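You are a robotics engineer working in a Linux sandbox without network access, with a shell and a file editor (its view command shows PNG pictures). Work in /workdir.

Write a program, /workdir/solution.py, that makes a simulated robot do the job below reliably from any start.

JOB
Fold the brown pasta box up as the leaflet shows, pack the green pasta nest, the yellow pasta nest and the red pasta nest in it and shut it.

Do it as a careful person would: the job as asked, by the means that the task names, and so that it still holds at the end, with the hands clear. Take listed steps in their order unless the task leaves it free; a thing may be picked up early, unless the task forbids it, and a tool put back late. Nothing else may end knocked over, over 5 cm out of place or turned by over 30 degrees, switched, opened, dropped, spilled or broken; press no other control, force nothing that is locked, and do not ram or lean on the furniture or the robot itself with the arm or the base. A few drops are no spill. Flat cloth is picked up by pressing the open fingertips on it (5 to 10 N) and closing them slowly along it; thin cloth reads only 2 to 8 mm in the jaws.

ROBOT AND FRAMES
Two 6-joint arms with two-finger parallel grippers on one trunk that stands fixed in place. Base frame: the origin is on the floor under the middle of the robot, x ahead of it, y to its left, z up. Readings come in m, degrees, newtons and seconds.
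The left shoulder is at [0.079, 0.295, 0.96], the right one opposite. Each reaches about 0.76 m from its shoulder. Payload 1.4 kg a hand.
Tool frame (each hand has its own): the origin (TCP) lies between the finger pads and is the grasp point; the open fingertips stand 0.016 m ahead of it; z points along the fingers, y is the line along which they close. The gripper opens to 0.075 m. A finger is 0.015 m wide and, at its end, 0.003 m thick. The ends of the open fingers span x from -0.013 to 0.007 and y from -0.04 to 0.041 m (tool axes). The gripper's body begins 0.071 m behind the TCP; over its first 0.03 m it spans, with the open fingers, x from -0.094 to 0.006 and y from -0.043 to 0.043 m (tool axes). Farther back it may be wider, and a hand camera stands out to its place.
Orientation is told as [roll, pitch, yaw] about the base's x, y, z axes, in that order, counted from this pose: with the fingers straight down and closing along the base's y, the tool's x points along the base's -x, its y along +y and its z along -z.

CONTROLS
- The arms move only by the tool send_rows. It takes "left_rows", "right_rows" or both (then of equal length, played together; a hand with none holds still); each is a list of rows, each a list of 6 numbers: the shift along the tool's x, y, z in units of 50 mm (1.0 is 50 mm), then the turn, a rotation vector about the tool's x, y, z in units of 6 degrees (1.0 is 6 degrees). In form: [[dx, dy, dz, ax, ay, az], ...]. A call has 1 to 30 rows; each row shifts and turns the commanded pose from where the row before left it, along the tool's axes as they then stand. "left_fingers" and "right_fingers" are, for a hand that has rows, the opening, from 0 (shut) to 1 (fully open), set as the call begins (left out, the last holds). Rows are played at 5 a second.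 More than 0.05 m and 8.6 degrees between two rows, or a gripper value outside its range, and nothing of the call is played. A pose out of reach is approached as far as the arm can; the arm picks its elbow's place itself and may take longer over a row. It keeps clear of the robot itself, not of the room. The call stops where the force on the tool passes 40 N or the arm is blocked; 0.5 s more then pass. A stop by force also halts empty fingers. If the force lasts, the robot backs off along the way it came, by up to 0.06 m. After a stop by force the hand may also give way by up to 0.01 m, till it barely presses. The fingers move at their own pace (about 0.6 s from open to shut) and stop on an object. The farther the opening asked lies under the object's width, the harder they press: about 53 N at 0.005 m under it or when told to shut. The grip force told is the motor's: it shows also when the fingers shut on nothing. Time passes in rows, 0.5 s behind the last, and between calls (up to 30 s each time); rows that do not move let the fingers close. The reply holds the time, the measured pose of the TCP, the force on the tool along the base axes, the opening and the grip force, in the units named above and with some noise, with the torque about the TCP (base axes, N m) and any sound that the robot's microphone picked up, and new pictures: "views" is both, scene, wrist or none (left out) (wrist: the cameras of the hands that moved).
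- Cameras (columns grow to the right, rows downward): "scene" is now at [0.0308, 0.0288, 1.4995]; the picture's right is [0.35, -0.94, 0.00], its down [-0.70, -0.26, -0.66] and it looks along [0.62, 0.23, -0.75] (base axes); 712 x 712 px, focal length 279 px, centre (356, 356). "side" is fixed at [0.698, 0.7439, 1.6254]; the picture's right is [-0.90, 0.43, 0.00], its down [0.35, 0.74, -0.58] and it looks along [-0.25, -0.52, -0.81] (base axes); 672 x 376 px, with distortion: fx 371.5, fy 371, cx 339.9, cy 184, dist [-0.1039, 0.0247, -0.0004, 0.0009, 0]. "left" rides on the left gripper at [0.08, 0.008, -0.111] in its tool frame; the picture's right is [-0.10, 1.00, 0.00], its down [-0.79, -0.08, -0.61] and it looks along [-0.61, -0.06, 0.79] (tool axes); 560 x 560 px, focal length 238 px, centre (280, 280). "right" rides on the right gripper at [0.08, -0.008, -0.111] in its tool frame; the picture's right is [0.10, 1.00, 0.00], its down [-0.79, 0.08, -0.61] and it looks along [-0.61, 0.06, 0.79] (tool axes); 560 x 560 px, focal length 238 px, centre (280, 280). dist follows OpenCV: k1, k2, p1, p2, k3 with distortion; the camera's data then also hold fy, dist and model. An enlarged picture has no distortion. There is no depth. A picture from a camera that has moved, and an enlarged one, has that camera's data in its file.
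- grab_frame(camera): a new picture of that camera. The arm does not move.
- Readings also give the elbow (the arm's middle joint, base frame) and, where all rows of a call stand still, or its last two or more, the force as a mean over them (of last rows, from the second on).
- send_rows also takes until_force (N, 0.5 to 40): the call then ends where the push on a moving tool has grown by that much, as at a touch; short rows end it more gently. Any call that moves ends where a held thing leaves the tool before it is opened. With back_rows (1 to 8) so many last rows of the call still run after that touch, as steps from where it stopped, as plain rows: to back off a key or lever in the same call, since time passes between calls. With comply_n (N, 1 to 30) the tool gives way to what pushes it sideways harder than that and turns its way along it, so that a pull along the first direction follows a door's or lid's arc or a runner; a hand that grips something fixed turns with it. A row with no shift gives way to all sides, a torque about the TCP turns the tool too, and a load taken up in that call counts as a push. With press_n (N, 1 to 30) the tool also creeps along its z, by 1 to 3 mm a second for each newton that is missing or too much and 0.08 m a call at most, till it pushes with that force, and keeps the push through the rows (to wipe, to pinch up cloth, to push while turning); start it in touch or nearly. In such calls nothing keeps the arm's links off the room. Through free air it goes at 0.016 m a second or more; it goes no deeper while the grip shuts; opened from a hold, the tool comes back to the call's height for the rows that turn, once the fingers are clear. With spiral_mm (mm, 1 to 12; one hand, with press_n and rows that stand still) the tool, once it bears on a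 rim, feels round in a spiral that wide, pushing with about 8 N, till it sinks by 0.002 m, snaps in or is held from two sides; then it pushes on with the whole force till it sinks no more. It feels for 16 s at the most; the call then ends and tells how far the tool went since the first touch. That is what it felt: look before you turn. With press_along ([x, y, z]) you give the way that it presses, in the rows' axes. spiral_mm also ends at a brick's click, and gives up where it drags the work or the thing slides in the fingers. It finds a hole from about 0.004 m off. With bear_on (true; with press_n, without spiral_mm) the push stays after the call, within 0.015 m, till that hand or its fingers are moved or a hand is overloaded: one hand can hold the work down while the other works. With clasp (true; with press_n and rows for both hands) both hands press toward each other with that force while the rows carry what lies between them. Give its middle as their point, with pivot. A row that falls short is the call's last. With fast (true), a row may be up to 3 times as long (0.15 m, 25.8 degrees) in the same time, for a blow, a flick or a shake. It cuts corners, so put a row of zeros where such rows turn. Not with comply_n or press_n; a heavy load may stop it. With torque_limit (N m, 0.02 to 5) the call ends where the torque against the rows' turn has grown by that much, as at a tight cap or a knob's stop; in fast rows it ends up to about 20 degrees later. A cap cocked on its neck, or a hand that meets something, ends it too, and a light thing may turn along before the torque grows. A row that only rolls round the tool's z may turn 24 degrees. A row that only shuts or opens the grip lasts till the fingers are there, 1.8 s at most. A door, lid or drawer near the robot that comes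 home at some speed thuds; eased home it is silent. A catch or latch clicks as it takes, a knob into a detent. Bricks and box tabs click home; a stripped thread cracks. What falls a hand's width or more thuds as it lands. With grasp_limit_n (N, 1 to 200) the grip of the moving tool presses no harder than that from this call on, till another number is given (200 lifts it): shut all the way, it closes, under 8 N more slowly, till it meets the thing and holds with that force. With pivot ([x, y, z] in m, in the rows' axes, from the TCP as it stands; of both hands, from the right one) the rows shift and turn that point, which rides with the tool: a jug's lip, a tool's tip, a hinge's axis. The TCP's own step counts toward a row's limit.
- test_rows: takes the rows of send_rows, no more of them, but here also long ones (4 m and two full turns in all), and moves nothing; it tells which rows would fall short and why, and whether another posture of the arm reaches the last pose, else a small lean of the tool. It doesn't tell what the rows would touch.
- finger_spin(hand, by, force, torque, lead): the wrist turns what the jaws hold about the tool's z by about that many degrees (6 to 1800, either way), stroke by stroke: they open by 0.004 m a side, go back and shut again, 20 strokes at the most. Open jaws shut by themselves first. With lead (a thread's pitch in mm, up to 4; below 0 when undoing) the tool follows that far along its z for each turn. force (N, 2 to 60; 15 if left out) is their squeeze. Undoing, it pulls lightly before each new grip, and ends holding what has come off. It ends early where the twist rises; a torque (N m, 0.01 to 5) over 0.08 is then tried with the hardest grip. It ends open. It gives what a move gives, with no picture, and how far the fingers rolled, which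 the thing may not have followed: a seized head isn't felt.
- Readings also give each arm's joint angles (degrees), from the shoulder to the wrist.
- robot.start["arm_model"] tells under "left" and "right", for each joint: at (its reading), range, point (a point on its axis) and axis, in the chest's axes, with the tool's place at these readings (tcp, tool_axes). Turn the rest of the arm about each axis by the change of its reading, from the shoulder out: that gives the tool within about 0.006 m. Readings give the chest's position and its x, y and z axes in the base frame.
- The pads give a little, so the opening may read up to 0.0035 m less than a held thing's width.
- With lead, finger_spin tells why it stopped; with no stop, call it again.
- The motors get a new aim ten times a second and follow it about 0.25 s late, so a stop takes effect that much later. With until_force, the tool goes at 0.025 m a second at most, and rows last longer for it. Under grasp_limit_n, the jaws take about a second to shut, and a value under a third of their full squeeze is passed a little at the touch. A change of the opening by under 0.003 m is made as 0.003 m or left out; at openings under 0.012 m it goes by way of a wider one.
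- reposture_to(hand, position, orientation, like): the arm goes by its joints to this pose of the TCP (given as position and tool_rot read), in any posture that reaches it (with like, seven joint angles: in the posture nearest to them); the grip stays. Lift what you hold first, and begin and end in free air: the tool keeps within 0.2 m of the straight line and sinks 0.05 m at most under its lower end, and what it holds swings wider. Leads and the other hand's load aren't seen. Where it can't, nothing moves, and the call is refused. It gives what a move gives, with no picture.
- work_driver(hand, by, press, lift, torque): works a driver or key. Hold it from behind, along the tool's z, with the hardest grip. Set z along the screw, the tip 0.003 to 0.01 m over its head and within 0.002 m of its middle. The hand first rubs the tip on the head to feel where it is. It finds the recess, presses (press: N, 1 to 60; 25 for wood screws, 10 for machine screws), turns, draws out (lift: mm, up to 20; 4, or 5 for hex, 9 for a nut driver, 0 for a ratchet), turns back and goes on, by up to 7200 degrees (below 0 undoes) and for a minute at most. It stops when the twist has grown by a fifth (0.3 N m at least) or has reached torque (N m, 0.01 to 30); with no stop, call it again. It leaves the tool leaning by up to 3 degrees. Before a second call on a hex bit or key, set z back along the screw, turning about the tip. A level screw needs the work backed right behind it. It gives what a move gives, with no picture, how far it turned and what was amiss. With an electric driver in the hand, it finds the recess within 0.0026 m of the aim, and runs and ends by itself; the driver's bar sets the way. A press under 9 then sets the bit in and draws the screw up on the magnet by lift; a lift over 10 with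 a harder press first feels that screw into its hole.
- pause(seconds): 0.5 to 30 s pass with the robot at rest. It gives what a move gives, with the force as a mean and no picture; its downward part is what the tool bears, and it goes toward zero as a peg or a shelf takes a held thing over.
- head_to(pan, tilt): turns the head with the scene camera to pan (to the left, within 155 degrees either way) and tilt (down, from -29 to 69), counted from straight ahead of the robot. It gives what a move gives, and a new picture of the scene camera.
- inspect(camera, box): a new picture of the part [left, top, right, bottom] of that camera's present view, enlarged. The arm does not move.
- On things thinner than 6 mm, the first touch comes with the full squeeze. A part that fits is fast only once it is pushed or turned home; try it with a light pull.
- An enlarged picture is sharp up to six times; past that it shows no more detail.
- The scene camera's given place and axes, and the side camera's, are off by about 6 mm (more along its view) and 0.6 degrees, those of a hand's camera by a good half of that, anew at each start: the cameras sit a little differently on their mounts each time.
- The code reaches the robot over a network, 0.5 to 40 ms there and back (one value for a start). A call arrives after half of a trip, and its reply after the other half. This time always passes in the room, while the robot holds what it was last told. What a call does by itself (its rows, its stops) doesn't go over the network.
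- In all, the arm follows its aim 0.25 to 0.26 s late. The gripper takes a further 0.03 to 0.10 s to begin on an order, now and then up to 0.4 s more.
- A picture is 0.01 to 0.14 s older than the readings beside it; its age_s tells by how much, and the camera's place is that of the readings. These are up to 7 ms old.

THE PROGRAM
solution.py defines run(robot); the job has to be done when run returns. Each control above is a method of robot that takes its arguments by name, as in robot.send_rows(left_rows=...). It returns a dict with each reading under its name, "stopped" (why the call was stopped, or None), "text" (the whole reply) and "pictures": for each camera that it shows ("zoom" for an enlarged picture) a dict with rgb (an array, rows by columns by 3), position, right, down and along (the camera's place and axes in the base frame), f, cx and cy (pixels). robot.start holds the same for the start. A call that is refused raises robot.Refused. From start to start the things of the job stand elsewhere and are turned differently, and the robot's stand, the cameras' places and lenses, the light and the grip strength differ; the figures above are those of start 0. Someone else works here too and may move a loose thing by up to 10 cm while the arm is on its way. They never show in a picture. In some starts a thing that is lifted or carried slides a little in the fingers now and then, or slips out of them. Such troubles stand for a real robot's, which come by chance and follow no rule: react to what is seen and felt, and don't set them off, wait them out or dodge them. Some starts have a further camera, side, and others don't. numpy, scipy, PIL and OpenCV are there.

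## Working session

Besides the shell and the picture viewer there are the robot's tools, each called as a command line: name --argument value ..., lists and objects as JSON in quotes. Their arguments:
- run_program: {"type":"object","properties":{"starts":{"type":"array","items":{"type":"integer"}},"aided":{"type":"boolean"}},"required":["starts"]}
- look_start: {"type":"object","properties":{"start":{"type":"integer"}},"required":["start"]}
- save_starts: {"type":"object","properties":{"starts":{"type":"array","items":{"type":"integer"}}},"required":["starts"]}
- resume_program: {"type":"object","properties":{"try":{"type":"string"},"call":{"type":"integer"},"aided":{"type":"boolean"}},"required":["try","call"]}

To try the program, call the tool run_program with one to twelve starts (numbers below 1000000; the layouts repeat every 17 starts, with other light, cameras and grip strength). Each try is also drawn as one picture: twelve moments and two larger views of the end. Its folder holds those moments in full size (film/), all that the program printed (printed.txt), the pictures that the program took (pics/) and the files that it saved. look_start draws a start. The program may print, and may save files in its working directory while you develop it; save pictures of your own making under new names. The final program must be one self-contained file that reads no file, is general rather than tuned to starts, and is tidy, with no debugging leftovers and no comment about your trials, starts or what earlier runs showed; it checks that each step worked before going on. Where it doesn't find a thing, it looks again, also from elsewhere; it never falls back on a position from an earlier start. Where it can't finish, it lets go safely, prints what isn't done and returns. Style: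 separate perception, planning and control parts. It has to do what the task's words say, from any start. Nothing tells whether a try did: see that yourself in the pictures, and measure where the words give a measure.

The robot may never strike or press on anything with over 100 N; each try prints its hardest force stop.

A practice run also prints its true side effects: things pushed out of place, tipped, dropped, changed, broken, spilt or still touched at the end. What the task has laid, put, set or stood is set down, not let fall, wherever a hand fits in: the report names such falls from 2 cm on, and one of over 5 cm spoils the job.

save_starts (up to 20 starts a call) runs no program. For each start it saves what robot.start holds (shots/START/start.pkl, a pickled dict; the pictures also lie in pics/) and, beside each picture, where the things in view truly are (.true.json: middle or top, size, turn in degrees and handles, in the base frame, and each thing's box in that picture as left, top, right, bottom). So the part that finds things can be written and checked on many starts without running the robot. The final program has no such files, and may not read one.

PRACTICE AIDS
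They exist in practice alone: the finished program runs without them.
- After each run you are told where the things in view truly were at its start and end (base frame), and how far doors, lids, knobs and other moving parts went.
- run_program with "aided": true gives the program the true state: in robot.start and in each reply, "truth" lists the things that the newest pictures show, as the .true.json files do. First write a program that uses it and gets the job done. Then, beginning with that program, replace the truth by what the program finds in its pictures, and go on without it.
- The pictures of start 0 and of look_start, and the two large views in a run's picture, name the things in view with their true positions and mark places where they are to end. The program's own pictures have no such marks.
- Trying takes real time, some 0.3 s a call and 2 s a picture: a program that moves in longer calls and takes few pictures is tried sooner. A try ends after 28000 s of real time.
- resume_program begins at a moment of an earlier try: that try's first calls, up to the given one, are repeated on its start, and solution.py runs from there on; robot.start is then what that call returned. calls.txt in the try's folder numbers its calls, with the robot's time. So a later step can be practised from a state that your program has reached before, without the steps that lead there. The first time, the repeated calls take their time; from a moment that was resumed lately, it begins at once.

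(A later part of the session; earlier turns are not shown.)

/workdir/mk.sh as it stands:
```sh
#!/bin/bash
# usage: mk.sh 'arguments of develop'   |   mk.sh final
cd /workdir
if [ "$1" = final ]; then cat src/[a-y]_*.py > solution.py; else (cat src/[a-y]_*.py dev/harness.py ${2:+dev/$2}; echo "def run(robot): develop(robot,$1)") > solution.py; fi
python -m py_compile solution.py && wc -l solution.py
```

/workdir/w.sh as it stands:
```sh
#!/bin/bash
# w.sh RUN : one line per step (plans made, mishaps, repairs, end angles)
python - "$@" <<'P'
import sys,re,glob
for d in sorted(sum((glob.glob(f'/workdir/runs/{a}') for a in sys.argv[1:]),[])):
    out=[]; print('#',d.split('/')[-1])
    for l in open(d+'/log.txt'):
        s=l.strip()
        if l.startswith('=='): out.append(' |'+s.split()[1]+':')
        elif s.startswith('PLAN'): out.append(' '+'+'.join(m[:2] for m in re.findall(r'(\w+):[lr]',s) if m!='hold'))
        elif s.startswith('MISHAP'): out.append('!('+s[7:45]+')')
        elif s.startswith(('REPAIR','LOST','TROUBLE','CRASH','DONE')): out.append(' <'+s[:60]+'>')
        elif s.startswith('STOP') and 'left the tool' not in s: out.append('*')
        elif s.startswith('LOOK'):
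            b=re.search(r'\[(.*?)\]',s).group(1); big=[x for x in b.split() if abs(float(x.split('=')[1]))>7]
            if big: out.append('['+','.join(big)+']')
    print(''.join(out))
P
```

```bash
cd /workdir; grep -B7 -A16 'STOP 47' runs/072_start0/log.txt | cut -c1-150; grep -B5 -A8 'missed the nest' runs/073_start5/log.txt | cut -c1-150; head -c 600 runs/072_start0/printed.txt; ls runs/072_start0
```

```text
  NESTS #42 yellow 637,-50,758 err -1,-1,0; red 705,8,758 err -1,-0,0; green 570,-110,758 err 0,-1,0;
== 13 packing the green nest t=73 mem=441
  PLAN carry:r0.7 z(64,3,-77)x(-8,-0,-6)
     carry
    nest off [ 1.   0.  16.8]
     . 45 r -104,-300,24 F3,-0,-3 R2 g75 || @429,174,45
     . 46 r -104,-300,23 F1,0,-1 R1 g50 || 
   STOP 47 stopped in row 9 (right hand): the held thing left the tool; the commanded pose is now the
     . 47 r -69,-235,77 F0,0,0 R2 g38 || 
  resync ['-0.1,0.0,0.0,-0.2,0.5,0.1', '0.2,0.3,-0.2,-0.4,0.5,0.5'] > ['0.1,0.0,-0.1,-0.1,0.5,0.2', '0.1,0.3,-0.2,-0.3,0.3,0.4'] set() 1.5s
  LOOK #53 t=112 q=0.48 l3/0.41 r14/0.50 @429,174,45 err 0.0,-0.1,0.1 [] cpu 2:  stale lf rf F T I
  NESTS #54 red 705,8,758 err -1,-0,0; yellow 637,-50,758 err -1,-1,0; green 562,-92,758 err 0,-1,0;
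  PLAN carry:l0.6 z(-4,-64,-77)x(0,8,-6)
     carry
    nest off [ 11.  -11.   16.8]
     . 57 l -96,-281,25 F0,-2,-3 R2 g75 || 
     . 58 l -94,-283,25 F0,-1,-2 R6 g52 || 
     . 59 l 46,-19,76 F-0,0,1 R4 g52 || 
     . 60 l 45,-15,15 F0,-2,-4 R2 g52 || 
     . 61 l 44,-15,15 F0,-2,-4 R2 g63 || 
     . 62 l 47,-18,58 F-0,1,3 R4 g63 || 
  LOOK #66 t=138 q=0.48 l4/0.40 r14/0.50 @429,174,45 err 0.0,-0.0,0.1 [] cpu 2:  stale lf rf F T I
  NESTS #69 red 705,8,758 err -1,-0,0; yellow 637,-50,758 err -1,-1,0; green 42,-15 err -0,-0,-0;
== 14 packing the yellow nest t=138 mem=489
     carry
    nest off [ 8.   2.  16.8]
     . 453 r -21,-176,26 F0,-1,-3 R3 g75 || 
     . 454 r -21,-176,22 F0,0,-1 R3 || 
     . 455 r -21,-176,21 F0,0,-0 R1 g75 || 
  MISHAP the fingers have missed the nest
  withdraw
     . 456 r -33,-172,71 F-1,0,2 R11 g75 || 
  LOOK #460 t=971 q=0.38 l3/0.39 r4/0.37 @480,27,49 err -0.3,-0.1,0.6 [] cpu 3: L=91 R=88 lf=89 rf=89 lb=91 rb=93 F=89 T=80 I=100 B=43 D=8 P=52 lw=94 
  NESTS #461 red 654,-34,756 err -0,-0,0; yellow 622,-85,756 err -2,0,0; green 42,-22 err -1,-0,-0;
  PLAN carry:r0.7 z(55,-9,-83)x(-8,1,-6)
     carry
    nest off [ 9.   4.  16.8]
     . 464 r 10,-181,25 F1,-1,-3 R3 g75 || 
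calls.txt
ck
film
film.png
log.txt
looks.pkl
pics
printed.txt
solution.py
trace.pkl
```

```bash
cd /workdir; rm -rf dev/src_079; cp -r src dev/src_079; ./mk.sh 'truth=False'; python dev/dry.py 9
```

```text
2575 solution.py
9 calls 330 real 29: [16 shutting the lid] DONE t=739 cpu=30 mem=145; 
```

run_program --starts '[51,53,54,55,58,62,66,67]' --aided true

```text
start 51: the program ran to its end; ended at 1112 s after 521 calls; force stops 0; side effects: none; picture: runs/079_start51/film.png
truly, at the start (base frame, m): brown pasta box middle [0.428, 0.175, 0.751], turned 45.0 degrees; green pasta nest middle [0.567, -0.109, 0.771], turned -49.0 degrees; brown pasta box inside top [0.426, 0.176, 0.753], turned 45.0 degrees; yellow pasta nest middle [0.636, -0.05, 0.771], turned 1.0 degrees; red pasta nest middle [0.704, 0.008, 0.771], turned 51.0 degrees; brown pasta box back wall middle [0.356, 0.246, 0.751], turned to -0.0 degrees (shut 90.0, open 0.0); brown pasta box left back ear middle [0.275, 0.164, 0.751], turned to 0.0 degrees (shut 90.0, open 0.0); brown pasta box left side middle [0.346, 0.093, 0.751], turned to 0.0 degrees (shut 90.0, open 0.0); brown pasta box lid middle [0.289, 0.314, 0.751], turned to 0.0 degrees (shut 90.0, open 0.0); brown pasta box right back ear middle [0.438, 0.327, 0.751], turned to 0.0 degrees (shut 90.0, open 0.0); brown pasta box right side middle [0.509, 0.257, 0.751], turned to 0.0 degrees (shut 90.0, open 0.0); brown pasta box front wall middle [0.499, 0.104, 0.751], turned to -0.0 degrees (shut 90.0, open 0.0); brown pasta box left lid wing middle [0.212, 0.241, 0.751], turned to 0.0 degrees (shut 90.0, open 0.0); brown pasta box left front ear middle [0.418, 0.021, 0.751], turned to -0.0 degrees (shut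 90.0, open 0.0); brown pasta box wall top middle [0.518, 0.084, 0.751], turned to -0.0 degrees (shut 90.0, open 0.0); brown pasta box right lid wing middle [0.361, 0.39, 0.751], turned to 0.0 degrees (shut 90.0, open 0.0)
truly, at the end (base frame, m): brown pasta box middle [0.486, 0.073, 0.751], turned 44.0 degrees; green pasta nest middle [0.53, 0.091, 0.765], turned -50.0 degrees; brown pasta box inside top [0.485, 0.074, 0.753], turned 44.0 degrees; yellow pasta nest middle [0.459, 0.1, 0.765], turned 1.0 degrees; red pasta nest middle [0.465, 0.028, 0.765], turned 80.0 degrees; box leaflet middle [0.534, 0.576, 0.883], turned -62.0 degrees; brown pasta box right back ear middle [0.482, 0.17, 0.776], turned to 90.0 degrees (shut 90.0, open 0.0); brown pasta box back wall middle [0.432, 0.129, 0.776], turned to 87.6 degrees (shut 90.0, open 0.0); brown pasta box left back ear middle [0.389, 0.08, 0.776], turned to 90.2 degrees (shut 90.0, open 0.0); brown pasta box lid middle [0.481, 0.078, 0.796], turned to 95.0 degrees (shut 90.0, open 0.0); brown pasta box right lid wing middle [0.546, 0.137, 0.778], turned to 88.8 degrees (shut 90.0, open 0.0); brown pasta box right side middle [0.552, 0.136, 0.776], turned to 89.7 degrees (shut 90.0, open 0.0)
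truly, parts that move: brown pasta box back wall turns from 90 (shut) to 0 (open) degrees: -0 at the start, -0.1 to 90.6 on the way, 87.6 at the end; brown pasta box left back ear turns from 90 (shut) to 0 (open) degrees: 0 at the start, -3.3 to 159.5 on the way, 90.2 at the end; brown pasta box left side turns from 90 (shut) to 0 (open) degrees: 0 at the start, 0 to 136.1 on the way, 89 at the end; brown pasta box lid turns from 90 (shut) to 0 (open) degrees: 0 at the start, 0 to 95 on the way, 95 at the end; brown pasta box right back ear turns from 90 (shut) to 0 (open) degrees: 0 at the start, -4.5 to 156.4 on the way, 90 at the end; brown pasta box right side turns from 90 (shut) to 0 (open) degrees: 0 at the start, 0 to 136.7 on the way, 89.7 at the end; brown pasta box front wall turns from 90 (shut) to 0 (open) degrees: -0 at the start, -4.1 to 93.6 on the way, 89.5 at the end; brown pasta box left lid wing turns from 90 (shut) to 0 (open) degrees: 0 at the start, 0 to 160.1 on the way, 92.7 at the end

start 53: the program ran to its end; ended at 1155 s after 561 calls; force stops 0; side effects: none; picture: runs/079_start53/film.png
truly, at the start (base frame, m): brown pasta box middle [0.321, 0.14, 0.751], turned 45.0 degrees; green pasta nest middle [0.501, -0.154, 0.771], turned -46.0 degrees; brown pasta box inside top [0.32, 0.141, 0.753], turned 45.0 degrees; yellow pasta nest middle [0.566, -0.092, 0.771], turned 4.0 degrees; red pasta nest middle [0.631, -0.03, 0.771], turned 54.0 degrees; brown pasta box left side middle [0.24, 0.058, 0.751], turned to 0.0 degrees (shut 90.0, open 0.0); brown pasta box front wall middle [0.393, 0.068, 0.751], turned to -0.0 degrees (shut 90.0, open 0.0); brown pasta box back wall middle [0.25, 0.211, 0.751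], turned to -0.0 degrees (shut 90.0, open 0.0); brown pasta box wall top middle [0.412, 0.049, 0.751], turned to -0.0 degrees (shut 90.0, open 0.0); brown pasta box left front ear middle [0.312, -0.014, 0.751], turned to -0.0 degrees (shut 90.0, open 0.0); brown pasta box right side middle [0.403, 0.221, 0.751], turned to 0.0 degrees (shut 90.0, open 0.0); brown pasta box left back ear middle [0.169, 0.129, 0.751], turned to 0.0 degrees (shut 90.0, open 0.0); brown pasta box inner wall middle [0.431, 0.03, 0.751], turned to 0.0 degrees (shut 90.0, open 0.0); brown pasta box right front ear middle [0.476, 0.149, 0.751], turned to -0.0 degrees (shut 90.0, open 0.0); brown pasta box right back ear middle [0.332, 0.292, 0.751], turned to 0.0 degrees (shut 90.0, open 0.0); brown pasta box lid middle [0.183, 0.278, 0.751], turned to 0.0 degrees (shut 90.0, open 0.0)
truly, at the end (base frame, m): brown pasta box middle [0.489, 0.089, 0.751], turned 46.0 degrees; green pasta nest middle [0.534, 0.11, 0.765], turned -46.0 degrees; brown pasta box inside top [0.487, 0.09, 0.753], turned 46.0 degrees; yellow pasta nest middle [0.461, 0.115, 0.765], turned 4.0 degrees; red pasta nest middle [0.471, 0.044, 0.765], turned 56.0 degrees; box leaflet middle [0.424, 0.497, 0.883], turned -39.0 degrees; brown pasta box right back ear middle [0.48, 0.186, 0.776], turned to 90.2 degrees (shut 90.0, open 0.0); brown pasta box back wall middle [0.433, 0.142, 0.776], turned to 87.6 degrees (shut 90.0, open 0.0); brown pasta box left back ear middle [0.391, 0.092, 0.776], turned to 90.2 degrees (shut 90.0, open 0.0); brown pasta box lid middle [0.484, 0.094, 0.796], turned to 95.0 degrees (shut 90.0, open 0.0); brown pasta box right lid wing middle [0.544, 0.154, 0.778], turned to 94.5 degrees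 (shut 90.0, open 0.0); brown pasta box right side middle [0.552, 0.155, 0.776], turned to 89.7 degrees (shut 90.0, open 0.0)
truly, parts that move: brown pasta box left side turns from 90 (shut) to 0 (open) degrees: 0 at the start, 0 to 136.8 on the way, 89 at the end; brown pasta box front wall turns from 90 (shut) to 0 (open) degrees: -0 at the start, -0 to 94.6 on the way, 89.5 at the end; brown pasta box back wall turns from 90 (shut) to 0 (open) degrees: -0 at the start, -0.1 to 90.6 on the way, 87.6 at the end; brown pasta box wall top turns from 90 (shut) to 0 (open) degrees: -0 at the start, -0 to 104.2 on the way, 80.7 at the end; brown pasta box left front ear turns from 90 (shut) to 0 (open) degrees: -0 at the start, -4.8 to 136.3 on the way, 89.6 at the end; brown pasta box right side turns from 90 (shut) to 0 (open) degrees: 0 at the start, 0 to 136.4 on the way, 89.7 at the end; brown pasta box left back ear turns from 90 (shut) to 0 (open) degrees: 0 at the start, -4.8 to 158.6 on the way, 90.2 at the end; brown pasta box inner wall turns from 90 (shut) to 0 (open) degrees: 0 at the start, -2.3 to 110 on the way, 98.4 at the end

start 54: the program ran to its end; ended at 1244 s after 600 calls; force stops 0; side effects: none; picture: runs/079_start54/film.png
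truly, at the start (base frame, m): brown pasta box middle [0.476, 0.171, 0.751], turned 0.0 degrees; green pasta nest middle [0.352, -0.139, 0.771], turned -95.0 degrees; brown pasta box inside top [0.476, 0.173, 0.753], turned 0.0 degrees; yellow pasta nest middle [0.442, -0.148, 0.771], turned -45.0 degrees; red pasta nest middle [0.531, -0.156, 0.771], turned 5.0 degrees; brown pasta box left side middle [0.36, 0.171, 0.751], turned to 0.0 degrees (shut 90.0, open 0.0); brown pasta box left front ear middle [0.36, 0.069, 0.751], turned to -0.0 degrees (shut 90.0, open 0.0); brown pasta box left back ear middle [0.361, 0.272, 0.751], turned to 0.0 degrees (shut 90.0, open 0.0); brown pasta box front wall middle [0.476, 0.071, 0.751], turned to -0.0 degrees (shut 90.0, open 0.0); brown pasta box wall top middle [0.476, 0.043, 0.751], turned to -0.0 degrees (shut 90.0, open 0.0); brown pasta box back wall middle [0.476, 0.272, 0.751], turned to -0.0 degrees (shut 90.0, open 0.0); brown pasta box inner wall middle [0.476, 0.016, 0.751], turned to 0.0 degrees (shut 90.0, open 0.0); brown pasta box left lid wing middle [0.371, 0.371, 0.751], turned to 0.0 degrees (shut 90.0, open 0.0); brown pasta box lid middle [0.476, 0.368, 0.751], turned to 0.0 degrees (shut 90.0, open 0.0); brown pasta box right side middle [0.592, 0.171, 0.751], turned to 0.0 degrees (shut 90.0, open 0.0); brown pasta box right front ear middle [0.592, 0.069, 0.751], turned to -0.0 degrees (shut 90.0, open 0.0)
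truly, at the end (base frame, m): brown pasta box middle [0.562, 0.05, 0.751], turned 18.0 degrees; green pasta nest middle [0.61, 0.049, 0.765], turned -110.0 degrees; brown pasta box inside top [0.562, 0.052, 0.753], turned 18.0 degrees; yellow pasta nest middle [0.548, 0.088, 0.765], turned -39.0 degrees; red pasta nest middle [0.523, 0.016, 0.765], turned -9.0 degrees; pasta board middle [0.442, -0.148, 0.754], turned -95.0 degrees; brown pasta box left back ear middle [0.478, 0.1, 0.776], turned to 89.8 degrees (shut 90.0, open 0.0)
truly, parts that move: brown pasta box left side turns from 90 (shut) to 0 (open) degrees: 0 at the start, 0 to 138.4 on the way, 89.5 at the end; brown pasta box left front ear turns from 90 (shut) to 0 (open) degrees: -0 at the start, -8.2 to 135.4 on the way, 89.6 at the end; brown pasta box left back ear turns from 90 (shut) to 0 (open) degrees: 0 at the start, -8.1 to 162.6 on the way, 89.8 at the end; brown pasta box front wall turns from 90 (shut) to 0 (open) degrees: -0 at the start, -0 to 94 on the way, 89.5 at the end; brown pasta box wall top turns from 90 (shut) to 0 (open) degrees: -0 at the start, -0 to 98.5 on the way, 81.5 at the end; brown pasta box back wall turns from 90 (shut) to 0 (open) degrees: -0 at the start, -0.6 to 90.6 on the way, 87.5 at the end; brown pasta box inner wall turns from 90 (shut) to 0 (open) degrees: 0 at the start, -0.6 to 109.6 on the way, 97.6 at the end; brown pasta box left lid wing turns from 90 (shut) to 0 (open) degrees: 0 at the start, 0 to 153.4 on the way, 88.1 at the end

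start 55: the program ran to its end; ended at 1248 s after 593 calls; force stops 0; side effects: none; picture: runs/079_start55/film.png
truly, at the start (base frame, m): brown pasta box middle [0.476, 0.171, 0.751], turned 0.0 degrees; green pasta nest middle [0.359, -0.146, 0.771], turned -85.0 degrees; brown pasta box inside top [0.476, 0.173, 0.753], turned 0.0 degrees; yellow pasta nest middle [0.448, -0.137, 0.771], turned -35.0 degrees; red pasta nest middle [0.538, -0.129, 0.771], turned 15.0 degrees; brown pasta box left side middle [0.36, 0.171, 0.751], turned to 0.0 degrees (shut 90.0, open 0.0); brown pasta box left back ear middle [0.361, 0.271, 0.751], turned to 0.0 degrees (shut 90.0, open 0.0); brown pasta box left front ear middle [0.36, 0.069, 0.751], turned to -0.0 degrees (shut 90.0, open 0.0); brown pasta box back wall middle [0.476, 0.272, 0.751], turned to -0.0 degrees (shut 90.0, open 0.0); brown pasta box left lid wing middle [0.371, 0.371, 0.751], turned to 0.0 degrees (shut 90.0, open 0.0); brown pasta box front wall middle [0.476, 0.07, 0.751], turned to -0.0 degrees (shut 90.0, open 0.0); brown pasta box wall top middle [0.476, 0.043, 0.751], turned to -0.0 degrees (shut 90.0, open 0.0); brown pasta box lid middle [0.476, 0.367, 0.751], turned to 0.0 degrees (shut 90.0, open 0.0); brown pasta box inner wall middle [0.476, 0.016, 0.751], turned to 0.0 degrees (shut 90.0, open 0.0); brown pasta box right side middle [0.592, 0.171, 0.751], turned to 0.0 degrees (shut 90.0, open 0.0); brown pasta box right back ear middle [0.592, 0.271, 0.751], turned to 0.0 degrees (shut 90.0, open 0.0)
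truly, at the end (base frame, m): brown pasta box middle [0.488, 0.103, 0.751], turned 42.0 degrees; green pasta nest middle [0.532, 0.121, 0.765], turned -94.0 degrees; brown pasta box inside top [0.487, 0.104, 0.753], turned 42.0 degrees; yellow pasta nest middle [0.464, 0.058, 0.765], turned -50.0 degrees; red pasta nest middle [0.462, 0.133, 0.765], turned -1.0 degrees; brown pasta box right back ear middle [0.487, 0.2, 0.776], turned to 89.8 degrees (shut 90.0, open 0.0); brown pasta box back wall middle [0.436, 0.16, 0.776], turned to 87.6 degrees (shut 90.0, open 0.0); brown pasta box left back ear middle [0.391, 0.113, 0.776], turned to 90.1 degrees (shut 90.0, open 0.0); brown pasta box lid middle [0.484, 0.108, 0.796], turned to 95.0 degrees (shut 90.0, open 0.0); pasta board middle [0.448, -0.137, 0.754], turned -85.0 degrees; brown pasta box right lid wing middle [0.55, 0.165, 0.778], turned to 88.9 degrees (shut 90.0, open 0.0); brown pasta box right side middle [0.556, 0.164, 0.776], turned to 89.7 degrees (shut 90.0, open 0.0); brown pasta box left lid wing middle [0.422, 0.048, 0.778], turned to 93.9 degrees (shut 90.0, open 0.0)
truly, parts that move: brown pasta box left side turns from 90 (shut) to 0 (open) degrees: 0 at the start, 0 to 135.5 on the way, 89.2 at the end; brown pasta box left back ear turns from 90 (shut) to 0 (open) degrees: 0 at the start, -2.2 to 163.9 on the way, 90.1 at the end; brown pasta box left front ear turns from 90 (shut) to 0 (open) degrees: -0 at the start, -2.2 to 134.4 on the way, 89.6 at the end; brown pasta box back wall turns from 90 (shut) to 0 (open) degrees: -0 at the start, -0.1 to 90.6 on the way, 87.6 at the end; brown pasta box left lid wing turns from 90 (shut) to 0 (open) degrees: 0 at the start, 0 to 164.1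 on the way, 93.9 at the end; brown pasta box front wall turns from 90 (shut) to 0 (open) degrees: -0 at the start, -0 to 93.1 on the way, 89.5 at the end; brown pasta box wall top turns from 90 (shut) to 0 (open) degrees: -0 at the start, -0 to 98.4 on the way, 80.3 at the end; brown pasta box lid turns from 90 (shut) to 0 (open) degrees: 0 at the start, 0 to 95 on the way, 95 at the end

start 58: the program ran to its end; ended at 1172 s after 552 calls; force stops 0; side effects: none; picture: runs/079_start58/film.png
truly, at the start (base frame, m): brown pasta box middle [0.463, 0.14, 0.751], turned 45.0 degrees; green pasta nest middle [0.604, -0.176, 0.771], turned -36.0 degrees; brown pasta box inside top [0.462, 0.141, 0.753], turned 45.0 degrees; yellow pasta nest middle [0.657, -0.103, 0.771], turned 14.0 degrees; red pasta nest middle [0.711, -0.031, 0.771], turned 64.0 degrees; brown pasta box left back ear middle [0.31, 0.129, 0.751], turned to 0.0 degrees (shut 90.0, open 0.0); brown pasta box left lid wing middle [0.248, 0.206, 0.751], turned to 0.0 degrees (shut 90.0, open 0.0); brown pasta box back wall middle [0.392, 0.211, 0.751], turned to -0.0 degrees (shut 90.0, open 0.0); brown pasta box lid middle [0.324, 0.278, 0.751], turned to 0.0 degrees (shut 90.0, open 0.0); brown pasta box left side middle [0.381, 0.058, 0.751], turned to 0.0 degrees (shut 90.0, open 0.0); brown pasta box left front ear middle [0.454, -0.015, 0.751], turned to -0.0 degrees (shut 90.0, open 0.0); brown pasta box lid flap middle [0.26, 0.343, 0.751], turned to 0.0 degrees (shut 90.0, open 0.0); brown pasta box right lid wing middle [0.396, 0.355, 0.751], turned to 0.0 degrees (shut 90.0, open 0.0); brown pasta box right back ear middle [0.474, 0.292, 0.751], turned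 to 0.0 degrees (shut 90.0, open 0.0); brown pasta box right side middle [0.545, 0.221, 0.751], turned to 0.0 degrees (shut 90.0, open 0.0); brown pasta box front wall middle [0.534, 0.068, 0.751], turned to -0.0 degrees (shut 90.0, open 0.0)
truly, at the end (base frame, m): brown pasta box middle [0.473, 0.116, 0.751], turned 44.0 degrees; green pasta nest middle [0.449, 0.071, 0.765], turned -46.0 degrees; brown pasta box inside top [0.472, 0.117, 0.753], turned 44.0 degrees; yellow pasta nest middle [0.448, 0.146, 0.765], turned 3.0 degrees; red pasta nest middle [0.515, 0.136, 0.765], turned 49.0 degrees; brown pasta box right back ear middle [0.469, 0.213, 0.776], turned to 90.2 degrees (shut 90.0, open 0.0); box leaflet middle [0.594, 0.485, 0.883], turned -41.0 degrees; brown pasta box back wall middle [0.42, 0.172, 0.776], turned to 87.8 degrees (shut 90.0, open 0.0); brown pasta box left back ear middle [0.376, 0.124, 0.776], turned to 90.0 degrees (shut 90.0, open 0.0); brown pasta box lid middle [0.469, 0.121, 0.796], turned to 94.9 degrees (shut 90.0, open 0.0); brown pasta box right lid wing middle [0.533, 0.179, 0.778], turned to 90.5 degrees (shut 90.0, open 0.0); brown pasta box right side middle [0.54, 0.179, 0.776], turned to 89.7 degrees (shut 90.0, open 0.0); brown pasta box left lid wing middle [0.408, 0.059, 0.778], turned to 93.2 degrees (shut 90.0, open 0.0); brown pasta box left side middle [0.407, 0.052, 0.776], turned to 89.7 degrees (shut 90.0, open 0.0)
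truly, parts that move: brown pasta box left back ear turns from 90 (shut) to 0 (open) degrees: 0 at the start, -1.8 to 160.5 on the way, 90 at the end; brown pasta box left lid wing turns from 90 (shut) to 0 (open) degrees: 0 at the start, 0 to 162 on the way, 93.2 at the end; brown pasta box back wall turns from 90 (shut) to 0 (open) degrees: -0 at the start, -0.2 to 90.6 on the way, 87.8 at the end; brown pasta box lid turns from 90 (shut) to 0 (open) degrees: 0 at the start, 0 to 95.1 on the way, 94.9 at the end; brown pasta box left side turns from 90 (shut) to 0 (open) degrees: 0 at the start, 0 to 135.3 on the way, 89.7 at the end; brown pasta box left front ear turns from 90 (shut) to 0 (open) degrees: -0 at the start, -1.9 to 137.7 on the way, 89.6 at the end; brown pasta box lid flap turns from 90 (shut) to 0 (open) degrees: 0 at the start, 0 to 110.4 on the way, 84.9 at the end; brown pasta box right lid wing turns from 90 (shut) to 0 (open) degrees: 0 at the start, 0 to 157.4 on the way, 90.5 at the end

start 62: the program ran to its end; ended at 1209 s after 565 calls; force stops 0; side effects: none; picture: runs/079_start62/film.png
truly, at the start (base frame, m): brown pasta box middle [0.476, 0.171, 0.751], turned 0.0 degrees; green pasta nest middle [0.417, -0.15, 0.771], turned -93.0 degrees; brown pasta box inside top [0.476, 0.173, 0.753], turned 0.0 degrees; yellow pasta nest middle [0.507, -0.155, 0.771], turned -43.0 degrees; red pasta nest middle [0.597, -0.161, 0.771], turned 7.0 degrees; brown pasta box left side middle [0.36, 0.171, 0.751], turned to 0.0 degrees (shut 90.0, open 0.0); brown pasta box left front ear middle [0.36, 0.069, 0.751], turned to -0.0 degrees (shut 90.0, open 0.0); brown pasta box left back ear middle [0.361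, 0.271, 0.751], turned to 0.0 degrees (shut 90.0, open 0.0); brown pasta box front wall middle [0.476, 0.07, 0.751], turned to -0.0 degrees (shut 90.0, open 0.0); brown pasta box wall top middle [0.476, 0.043, 0.751], turned to -0.0 degrees (shut 90.0, open 0.0); brown pasta box inner wall middle [0.476, 0.016, 0.751], turned to 0.0 degrees (shut 90.0, open 0.0); brown pasta box back wall middle [0.476, 0.272, 0.751], turned to -0.0 degrees (shut 90.0, open 0.0); brown pasta box left lid wing middle [0.371, 0.371, 0.751], turned to 0.0 degrees (shut 90.0, open 0.0); brown pasta box right side middle [0.592, 0.171, 0.751], turned to 0.0 degrees (shut 90.0, open 0.0); brown pasta box lid middle [0.476, 0.367, 0.751], turned to 0.0 degrees (shut 90.0, open 0.0); brown pasta box right front ear middle [0.592, 0.069, 0.751], turned to -0.0 degrees (shut 90.0, open 0.0)
truly, at the end (base frame, m): brown pasta box middle [0.522, 0.062, 0.751], turned 37.0 degrees; green pasta nest middle [0.569, 0.077, 0.765], turned -98.0 degrees; brown pasta box inside top [0.521, 0.063, 0.753], turned 37.0 degrees; yellow pasta nest middle [0.495, 0.019, 0.765], turned -56.0 degrees; red pasta nest middle [0.498, 0.09, 0.765], turned -5.0 degrees; brown pasta box back wall middle [0.475, 0.124, 0.776], turned to 87.5 degrees (shut 90.0, open 0.0); pasta board middle [0.507, -0.155, 0.754], turned -93.0 degrees; brown pasta box right back ear middle [0.529, 0.159, 0.776], turned to 89.6 degrees (shut 90.0, open 0.0); brown pasta box left back ear middle [0.426, 0.081, 0.776], turned to 89.6 degrees (shut 90.0, open 0.0)
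truly, parts that move: brown pasta box left side turns from 90 (shut) to 0 (open) degrees: 0 at the start, 0 to 131.7 on the way, 89.4 at the end; brown pasta box left front ear turns from 90 (shut) to 0 (open) degrees: -0 at the start, -0 to 134.4 on the way, 89.6 at the end; brown pasta box left back ear turns from 90 (shut) to 0 (open) degrees: 0 at the start, 0 to 163.1 on the way, 89.6 at the end; brown pasta box front wall turns from 90 (shut) to 0 (open) degrees: -0 at the start, -0 to 93.5 on the way, 89.5 at the end; brown pasta box wall top turns from 90 (shut) to 0 (open) degrees: -0 at the start, -0 to 99.8 on the way, 80.7 at the end; brown pasta box inner wall turns from 90 (shut) to 0 (open) degrees: 0 at the start, -0.8 to 109.6 on the way, 98.3 at the end; brown pasta box back wall turns from 90 (shut) to 0 (open) degrees: -0 at the start, -0.1 to 90.6 on the way, 87.5 at the end; brown pasta box left lid wing turns from 90 (shut) to 0 (open) degrees: 0 at the start, 0 to 160.1 on the way, 91.8 at the end

start 66: the program ran to its end; ended at 1230 s after 561 calls; force stops 0; side effects: none; picture: runs/079_start66/film.png
truly, at the start (base frame, m): brown pasta box middle [0.476, 0.171, 0.751], turned 0.0 degrees; green pasta nest middle [0.41, -0.125, 0.771], turned -90.0 degrees; brown pasta box inside top [0.476, 0.173, 0.753], turned 0.0 degrees; yellow pasta nest middle [0.5, -0.125, 0.771], turned -40.0 degrees; red pasta nest middle [0.59, -0.125, 0.771], turned 10.0 degrees; brown pasta box left side middle [0.36, 0.171, 0.751], turned to 0.0 degrees (shut 90.0, open 0.0); brown pasta box left back ear middle [0.361, 0.272, 0.751], turned to 0.0 degrees (shut 90.0, open 0.0); brown pasta box left front ear middle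 [0.36, 0.069, 0.751], turned to -0.0 degrees (shut 90.0, open 0.0); brown pasta box back wall middle [0.476, 0.272, 0.751], turned to -0.0 degrees (shut 90.0, open 0.0); brown pasta box front wall middle [0.476, 0.071, 0.751], turned to -0.0 degrees (shut 90.0, open 0.0); brown pasta box wall top middle [0.476, 0.043, 0.751], turned to -0.0 degrees (shut 90.0, open 0.0); brown pasta box left lid wing middle [0.371, 0.371, 0.751], turned to 0.0 degrees (shut 90.0, open 0.0); brown pasta box inner wall middle [0.476, 0.016, 0.751], turned to 0.0 degrees (shut 90.0, open 0.0); brown pasta box lid middle [0.476, 0.368, 0.751], turned to 0.0 degrees (shut 90.0, open 0.0); brown pasta box right side middle [0.592, 0.171, 0.751], turned to 0.0 degrees (shut 90.0, open 0.0); brown pasta box right back ear middle [0.591, 0.272, 0.751], turned to 0.0 degrees (shut 90.0, open 0.0)
truly, at the end (base frame, m): brown pasta box middle [0.567, 0.106, 0.751], turned 15.0 degrees; green pasta nest middle [0.613, 0.102, 0.765], turned -106.0 degrees; brown pasta box inside top [0.566, 0.107, 0.753], turned 15.0 degrees; yellow pasta nest middle [0.552, 0.143, 0.765], turned -16.0 degrees; red pasta nest middle [0.528, 0.076, 0.765], turned -8.0 degrees; brown pasta box left back ear middle [0.486, 0.16, 0.776], turned to 89.6 degrees (shut 90.0, open 0.0); brown pasta box back wall middle [0.547, 0.181, 0.776], turned to 87.6 degrees (shut 90.0, open 0.0); pasta board middle [0.5, -0.125, 0.754], turned -90.0 degrees; brown pasta box left lid wing middle [0.483, 0.089, 0.778], turned to 95.0 degrees (shut 90.0, open 0.0); brown pasta box left side middle [0.478, 0.082, 0.776], turned to 89.7 degrees (shut 90.0, open 0.0); brown pasta box lid middle [0.565, 0.113, 0.796], turned to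 95.0 degrees (shut 90.0, open 0.0); brown pasta box right back ear middle [0.611, 0.193, 0.776], turned to 89.7 degrees (shut 90.0, open 0.0)
truly, parts that move: brown pasta box left side turns from 90 (shut) to 0 (open) degrees: 0 at the start, 0 to 136.5 on the way, 89.7 at the end; brown pasta box left back ear turns from 90 (shut) to 0 (open) degrees: 0 at the start, -4 to 166.2 on the way, 89.6 at the end; brown pasta box left front ear turns from 90 (shut) to 0 (open) degrees: -0 at the start, -4.1 to 139.3 on the way, 89.6 at the end; brown pasta box back wall turns from 90 (shut) to 0 (open) degrees: -0 at the start, -0.2 to 90.6 on the way, 87.6 at the end; brown pasta box front wall turns from 90 (shut) to 0 (open) degrees: -0 at the start, -0 to 94.1 on the way, 89.5 at the end; brown pasta box wall top turns from 90 (shut) to 0 (open) degrees: -0 at the start, -0 to 98.3 on the way, 80.6 at the end; brown pasta box left lid wing turns from 90 (shut) to 0 (open) degrees: 0 at the start, 0 to 165 on the way, 95 at the end; brown pasta box inner wall turns from 90 (shut) to 0 (open) degrees: 0 at the start, 0 to 109.6 on the way, 98.5 at the end

start 67: the program ran to its end; ended at 1339 s after 639 calls; force stops 1, the hardest at 40 N; side effects: none; picture: runs/079_start67/film.png
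truly, at the start (base frame, m): brown pasta box middle [0.428, 0.175, 0.751], turned 45.0 degrees; green pasta nest middle [0.596, -0.133, 0.771], turned -42.0 degrees; brown pasta box inside top [0.426, 0.176, 0.753], turned 45.0 degrees; yellow pasta nest middle [0.657, -0.066, 0.771], turned 8.0 degrees; red pasta nest middle [0.717, 0.001, 0.771], turned 58.0 degrees; brown pasta box left back ear middle [0.275, 0.164, 0.751], turned to 0.0 degrees (shut 90.0, open 0.0); brown pasta box left side middle [0.346, 0.093, 0.751], turned to 0.0 degrees (shut 90.0, open 0.0); brown pasta box back wall middle [0.356, 0.246, 0.751], turned to -0.0 degrees (shut 90.0, open 0.0); brown pasta box left lid wing middle [0.212, 0.241, 0.751], turned to 0.0 degrees (shut 90.0, open 0.0); brown pasta box left front ear middle [0.418, 0.021, 0.751], turned to -0.0 degrees (shut 90.0, open 0.0); brown pasta box lid middle [0.289, 0.314, 0.751], turned to 0.0 degrees (shut 90.0, open 0.0); brown pasta box front wall middle [0.499, 0.104, 0.751], turned to -0.0 degrees (shut 90.0, open 0.0); brown pasta box wall top middle [0.518, 0.084, 0.751], turned to -0.0 degrees (shut 90.0, open 0.0); brown pasta box right back ear middle [0.438, 0.327, 0.751], turned to 0.0 degrees (shut 90.0, open 0.0); brown pasta box right side middle [0.509, 0.257, 0.751], turned to 0.0 degrees (shut 90.0, open 0.0); brown pasta box inner wall middle [0.537, 0.065, 0.751], turned to 0.0 degrees (shut 90.0, open 0.0)
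truly, at the end (base frame, m): brown pasta box middle [0.483, 0.059, 0.751], turned 42.0 degrees; green pasta nest middle [0.456, 0.087, 0.765], turned -44.0 degrees; brown pasta box inside top [0.482, 0.06, 0.753], turned 42.0 degrees; yellow pasta nest middle [0.458, 0.015, 0.765], turned 6.0 degrees; red pasta nest middle [0.527, 0.077, 0.765], turned 73.0 degrees; box leaflet middle [0.523, 0.543, 0.883], turned -41.0 degrees; brown pasta box right back ear middle [0.481, 0.157, 0.776], turned to 90.0 degrees (shut 90.0, open 0.0); brown pasta box back wall middle [0.431, 0.116, 0.776], turned to 87.7 degrees (shut 90.0, open 0.0); brown pasta box left back ear middle [0.386, 0.07, 0.776], turned to 90.2 degrees (shut 90.0, open 0.0); brown pasta box lid middle [0.478, 0.064, 0.796], turned to 94.9 degrees (shut 90.0, open 0.0); brown pasta box right lid wing middle [0.543, 0.121, 0.778], turned to 91.9 degrees (shut 90.0, open 0.0)
truly, parts that move: brown pasta box left back ear turns from 90 (shut) to 0 (open) degrees: 0 at the start, -0.6 to 159.2 on the way, 90.2 at the end; brown pasta box left side turns from 90 (shut) to 0 (open) degrees: 0 at the start, 0 to 134.5 on the way, 89.3 at the end; brown pasta box back wall turns from 90 (shut) to 0 (open) degrees: -0 at the start, -0.2 to 90.6 on the way, 87.7 at the end; brown pasta box left lid wing turns from 90 (shut) to 0 (open) degrees: 0 at the start, 0 to 161.9 on the way, 93.7 at the end; brown pasta box left front ear turns from 90 (shut) to 0 (open) degrees: -0 at the start, -0.6 to 136.4 on the way, 89.6 at the end; brown pasta box lid turns from 90 (shut) to 0 (open) degrees: 0 at the start, 0 to 95.1 on the way, 94.9 at the end; brown pasta box front wall turns from 90 (shut) to 0 (open) degrees: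 -0 at the start, -0 to 93.5 on the way, 89.5 at the end; brown pasta box wall top turns from 90 (shut) to 0 (open) degrees: -0 at the start, -0 to 98.4 on the way, 80.4 at the end
```

```bash
cd /workdir; ./w.sh '079*' | cut -c1-260; for d in runs/079_*; do echo "$d: $(grep LOOK $d/log.txt | tail -1 | sed 's/.*cpu [0-9]*: //' | cut -c1-100)"; grep -E '^==|MISHAP|STOP [0-9]+ stopped.*limit|TROUBLE|out of reach' $d/log.txt | awk '/^==/{s=$2; next}{print "    step " s ": " substr($0,1,110)}'; done
```

```text
# 079_start51
 |0: |1: nu+pu+se |2: nu+pu+se |3: pu+se |4: lu pu+se |5: lu pu+se |6: pu+se |7: lu nu pu ho lu ro |8: lu nu pu la |9: lu nu+pu+se |10: nu+pu+se |11: pu |12: se |13: ca |14: ca |15: sl ca!(the fingers have missed the nest) ca |16: sh <DONE t=1111 cpu=145 mem=4
# 079_start53
 |0: |1: nu+pu+se |2: nu+pu+se |3: pu+se |4: pu+se |5: lu!(the box is not where it was) lu pu+se |6: pu lu se se |7: lu nu+pu ho lu ro |8: lu nu lu pu la |9: lu nu+pu+se |10: lu nu+pu+se |11: pu |12: se |13: ca |14: ca |15: ca |16: lu sh <DONE t=1154 cpu=163 m
# 079_start54
 |0: |1: sl nu+pu+se |2: nu nu lu pu+se |3: pu+se |4: lu pu+se |5: pu+se |6: lu pu+se |7: lu nu+pu lu ho lu ro ro |8: nu pu la |9: lu nu+pu+se |10: nu+pu+se |11: pu |12: lu se |13: ca |14: ca |15: ca |16: lu sh <DONE t=1242 cpu=174 mem=459>
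# 079_start55
 |0: |1: sl nu+pu+se |2: nu nu lu pu+se |3: pu+se |4: lu pu+se |5: pu+se |6: pu+se |7: nu+pu lu ho lu lu ro sq |8: nu pu la |9: lu lu nu+pu+se |10: nu+pu+se |11: pu |12: lu se |13: ca |14: ca |15: ca |16: lu sh <DONE t=1247 cpu=165 mem=444>
# 079_start58
 |0: |1: nu+pu+se |2: nu+pu+se |3: pu+se |4: lu pu+se |5: pu se |6: pu+se se |7: lu nu+pu ho lu lu ro |8: lu nu pu la |9: lu nu+pu+se |10: nu+pu+se |11: pu |12: lu se |13: ca |14: ca |15: sl lu ca |16: lu sh <DONE t=1171 cpu=155 mem=452>
# 079_start62
 |0: |1: sl nu+pu+se |2: nu nu lu pu+se |3: pu+se |4: lu pu+se |5: pu+se |6: pu+se |7: lu nu+pu lu ho lu lu ro |8: nu pu la |9: lu nu+pu+se |10: nu+pu+se |11: pu |12: lu se |13: ca |14: ca |15: ca |16: lu sh <DONE t=1207 cpu=166 mem=464>
# 079_start66
 |0: |1: sl nu+pu+se |2: nu nu lu pu lu se |3: pu+se |4: lu pu+se |5: pu+se |6: pu+se |7: nu+pu lu ho lu ro |8: nu pu la |9: lu nu+pu+se |10: nu+pu+se |11: pu |12: lu se |13: ca |14: ca |15: ca |16: lu sh <DONE t=1228 cpu=158 mem=454>
# 079_start67
 |0: |1: nu+pu+se |2: nu+pu+se |3: pu+se |4: lu pu+se |5: pu lu se |6: pu+se se |7: lu lu nu pu ho lu lu ro[I=-8] sq*!(the fingers are blocked) sq |8: lu nu pu la |9: lu nu+pu+se |10: nu+pu+se |11: pu |12: se |13: ca |14: sl ca |15: lu sl sl sl lu ca |16: sh <
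runs/079_start51: L=91 R=90 lf=89 rf=89 lb=90 rb=90 F=89 T=81 I=98 B=88 D=95 P=67 lw=93 rw=89 stale L lf rf F T I P lw
    step 15:   MISHAP the fingers have missed the nest
runs/079_start53: L=90 R=90 lf=89 rf=89 lb=90 rb=90 F=90 T=81 I=98 B=88 D=95 P=66 lw=92 rw=94 stale L lf rf F T I P lw
    step 5:   MISHAP the box is not where it was
runs/079_start54: L=92 R=90 lf=89 rf=89 lb=90 rb=90 F=90 T=81 I=98 B=86 D=95 P=53 lw=88 rw=92 stale L R lf rf rb F T I
runs/079_start55: L=91 R=90 lf=89 rf=89 lb=90 rb=90 F=89 T=74 I=97 B=88 D=95 P=64 lw=94 rw=89 stale L lf rf F T I P
runs/079_start58: L=90 R=90 lf=89 rf=89 lb=90 rb=90 F=89 T=76 I=97 B=88 D=95 P=69 lw=93 rw=90 stale lf rf F T I P
runs/079_start62: L=91 R=90 lf=89 rf=89 lb=90 rb=90 F=89 T=73 I=96 B=88 D=95 P=68 lw=93 rw=89 stale L R lf rf F T I D 
runs/079_start66: L=90 R=89 lf=88 rf=89 lb=90 rb=90 F=90 T=73 I=98 B=88 D=95 P=59 lw=95 rw=93 stale R lf rf F T I P rw
runs/079_start67: L=91 R=93 lf=89 rf=89 lb=90 rb=90 F=89 T=78 I=98 B=88 D=95 P=84 lw=94 rw=92 stale L R lf rf F T I P 
    step 7:    STOP 333 stopped in row 2 (left hand): the force on the tool passed its limit at 40 N (the readings
    step 7:   MISHAP the fingers are blocked
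```

```bash
cd /workdir; sed -n '/== 14/,/== 16/p' runs/079_start67/log.txt | grep -E 'PLAN|NESTS|nest off|MISH' | cut -c1-130; echo; sed -n '/== 15/,/== 16/p' runs/079_start51/log.txt | grep -vE 'LOOK|^     (slide|carry)' | cut -c1-130 | head -20; grep -h 'PLAN shut' -A22 runs/079_*/log.txt | grep -o 'P=1[0-9][0-9]' | sort | uniq -c | tail -8 | tr '\n' ' '
```

```text
  PLAN slide:r0.8 z(60,-36,-72)x(5,9,-0) 525,58 45
    nest off [ 1.   0.  16.8]
  NESTS #528 red 719,1,758 err -1,-2,0; yellow 589,-82,758 err -0,0,0; green -2,39 err -2,0,-0;
  PLAN carry:r1.5 z(42,-16,-89)x(-8,3,-5)
    nest off [ 6.   2.  16.8]
  NESTS #541 red 719,1,758 err -1,-2,0; green -2,39 err -2,0,-0; yellow -48,-14 err -1,0,-0;
  PLAN lug:r0.2 z(0,-0,-100)x(0,10,0) 485,98 45
  PLAN slide:l3.3 z(41,-77,-50)x(-9,-5,-0) 490,97 44
    nest off [ 7.   3.  16.8]
  NESTS #562 red 671,-155,758 err -3,-1,4 tilt14.0; yellow -47,-16 err 1,1,-0; green -2,39 err -2,0,-0;
  PLAN slide:r0.7 z(46,-45,-77)x(7,7,-0) 490,97 44
    nest off [ 4.   3.  16.8]
  NESTS #572 red 650,-159,758 err 1,-2,0; green -2,39 err -2,0,-0; yellow -47,-16 err 1,1,-0;
  PLAN slide:r0.6 z(46,-45,-77)x(-7,-7,-0) 490,97 44
    nest off [ 2.   3.  16.8]
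  NESTS #582 red 601,-157,758 err 0,-2,0; yellow -47,-16 err 1,1,-0; green -2,39 err -2,0,-0;
  PLAN lug:l0.2 z(0,0,-100)x(-0,10,0) 490,57 44
  PLAN carry:r0.5 z(53,-19,-83)x(-8,3,-6)
    nest off [ 2.   1.  16.8]
  NESTS #606 green -1,37 err 0,-0,-0; yellow -47,-16 err 1,0,-0; red 44,-14 err -1,1,-0;

== 15 packing the red nest t=988 mem=443
  PLAN slide:l3.3 z(35,-75,-56)x(-9,-4,-0) 493,73 45
    nest off [12.   3.  16.8]
     . 458 l 2,-217,23 F-1,7,6 R9 || 
     . 459 l 6,-217,33 F-2,10,6 R12 || 
  NESTS #464 red 657,-124,756 err -4,-0,3 tilt15.0; yellow 0,38 err 1,1,-0; green 43,-15 err -1,0,-0;
  PLAN carry:r0.8 z(64,-6,-77)x(-8,1,-6)
    nest off [ 0.  -6.  16.8]
     . 467 r -22,-252,26 F2,-1,-2 R2 g75 || 
     . 468 r -18,-254,28 F1,-1,-2 R3 || 
     . 469 r -18,-254,28 F1,-1,-2 R5 g75 || 
  MISHAP the fingers have missed the nest
  withdraw
     . 470 r -34,-251,75 F-1,0,2 R10 g75 || 
  NESTS #475 red 692,-152,747 err -0,-1,0; yellow 0,39 err 1,1,-0; green 43,-15 err -1,0,-0;
  PLAN carry:r2.5 z(56,-31,-77)x(-7,4,-6)
    nest off [ 3.   3.  16.8]
     . 478 r -17,-296,17 F2,-1,-3 R6 g75 || 
     . 479 r -16,-299,16 F-0,0,-0 R3 g50 || 
     . 480 r -44,-15,76 F1,-0,1 R5 g50 || 
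      2 P=107       4 P=108       2 P=109       3 P=110       1 P=111       4 P=112       1 P=115       1 P=118 
```

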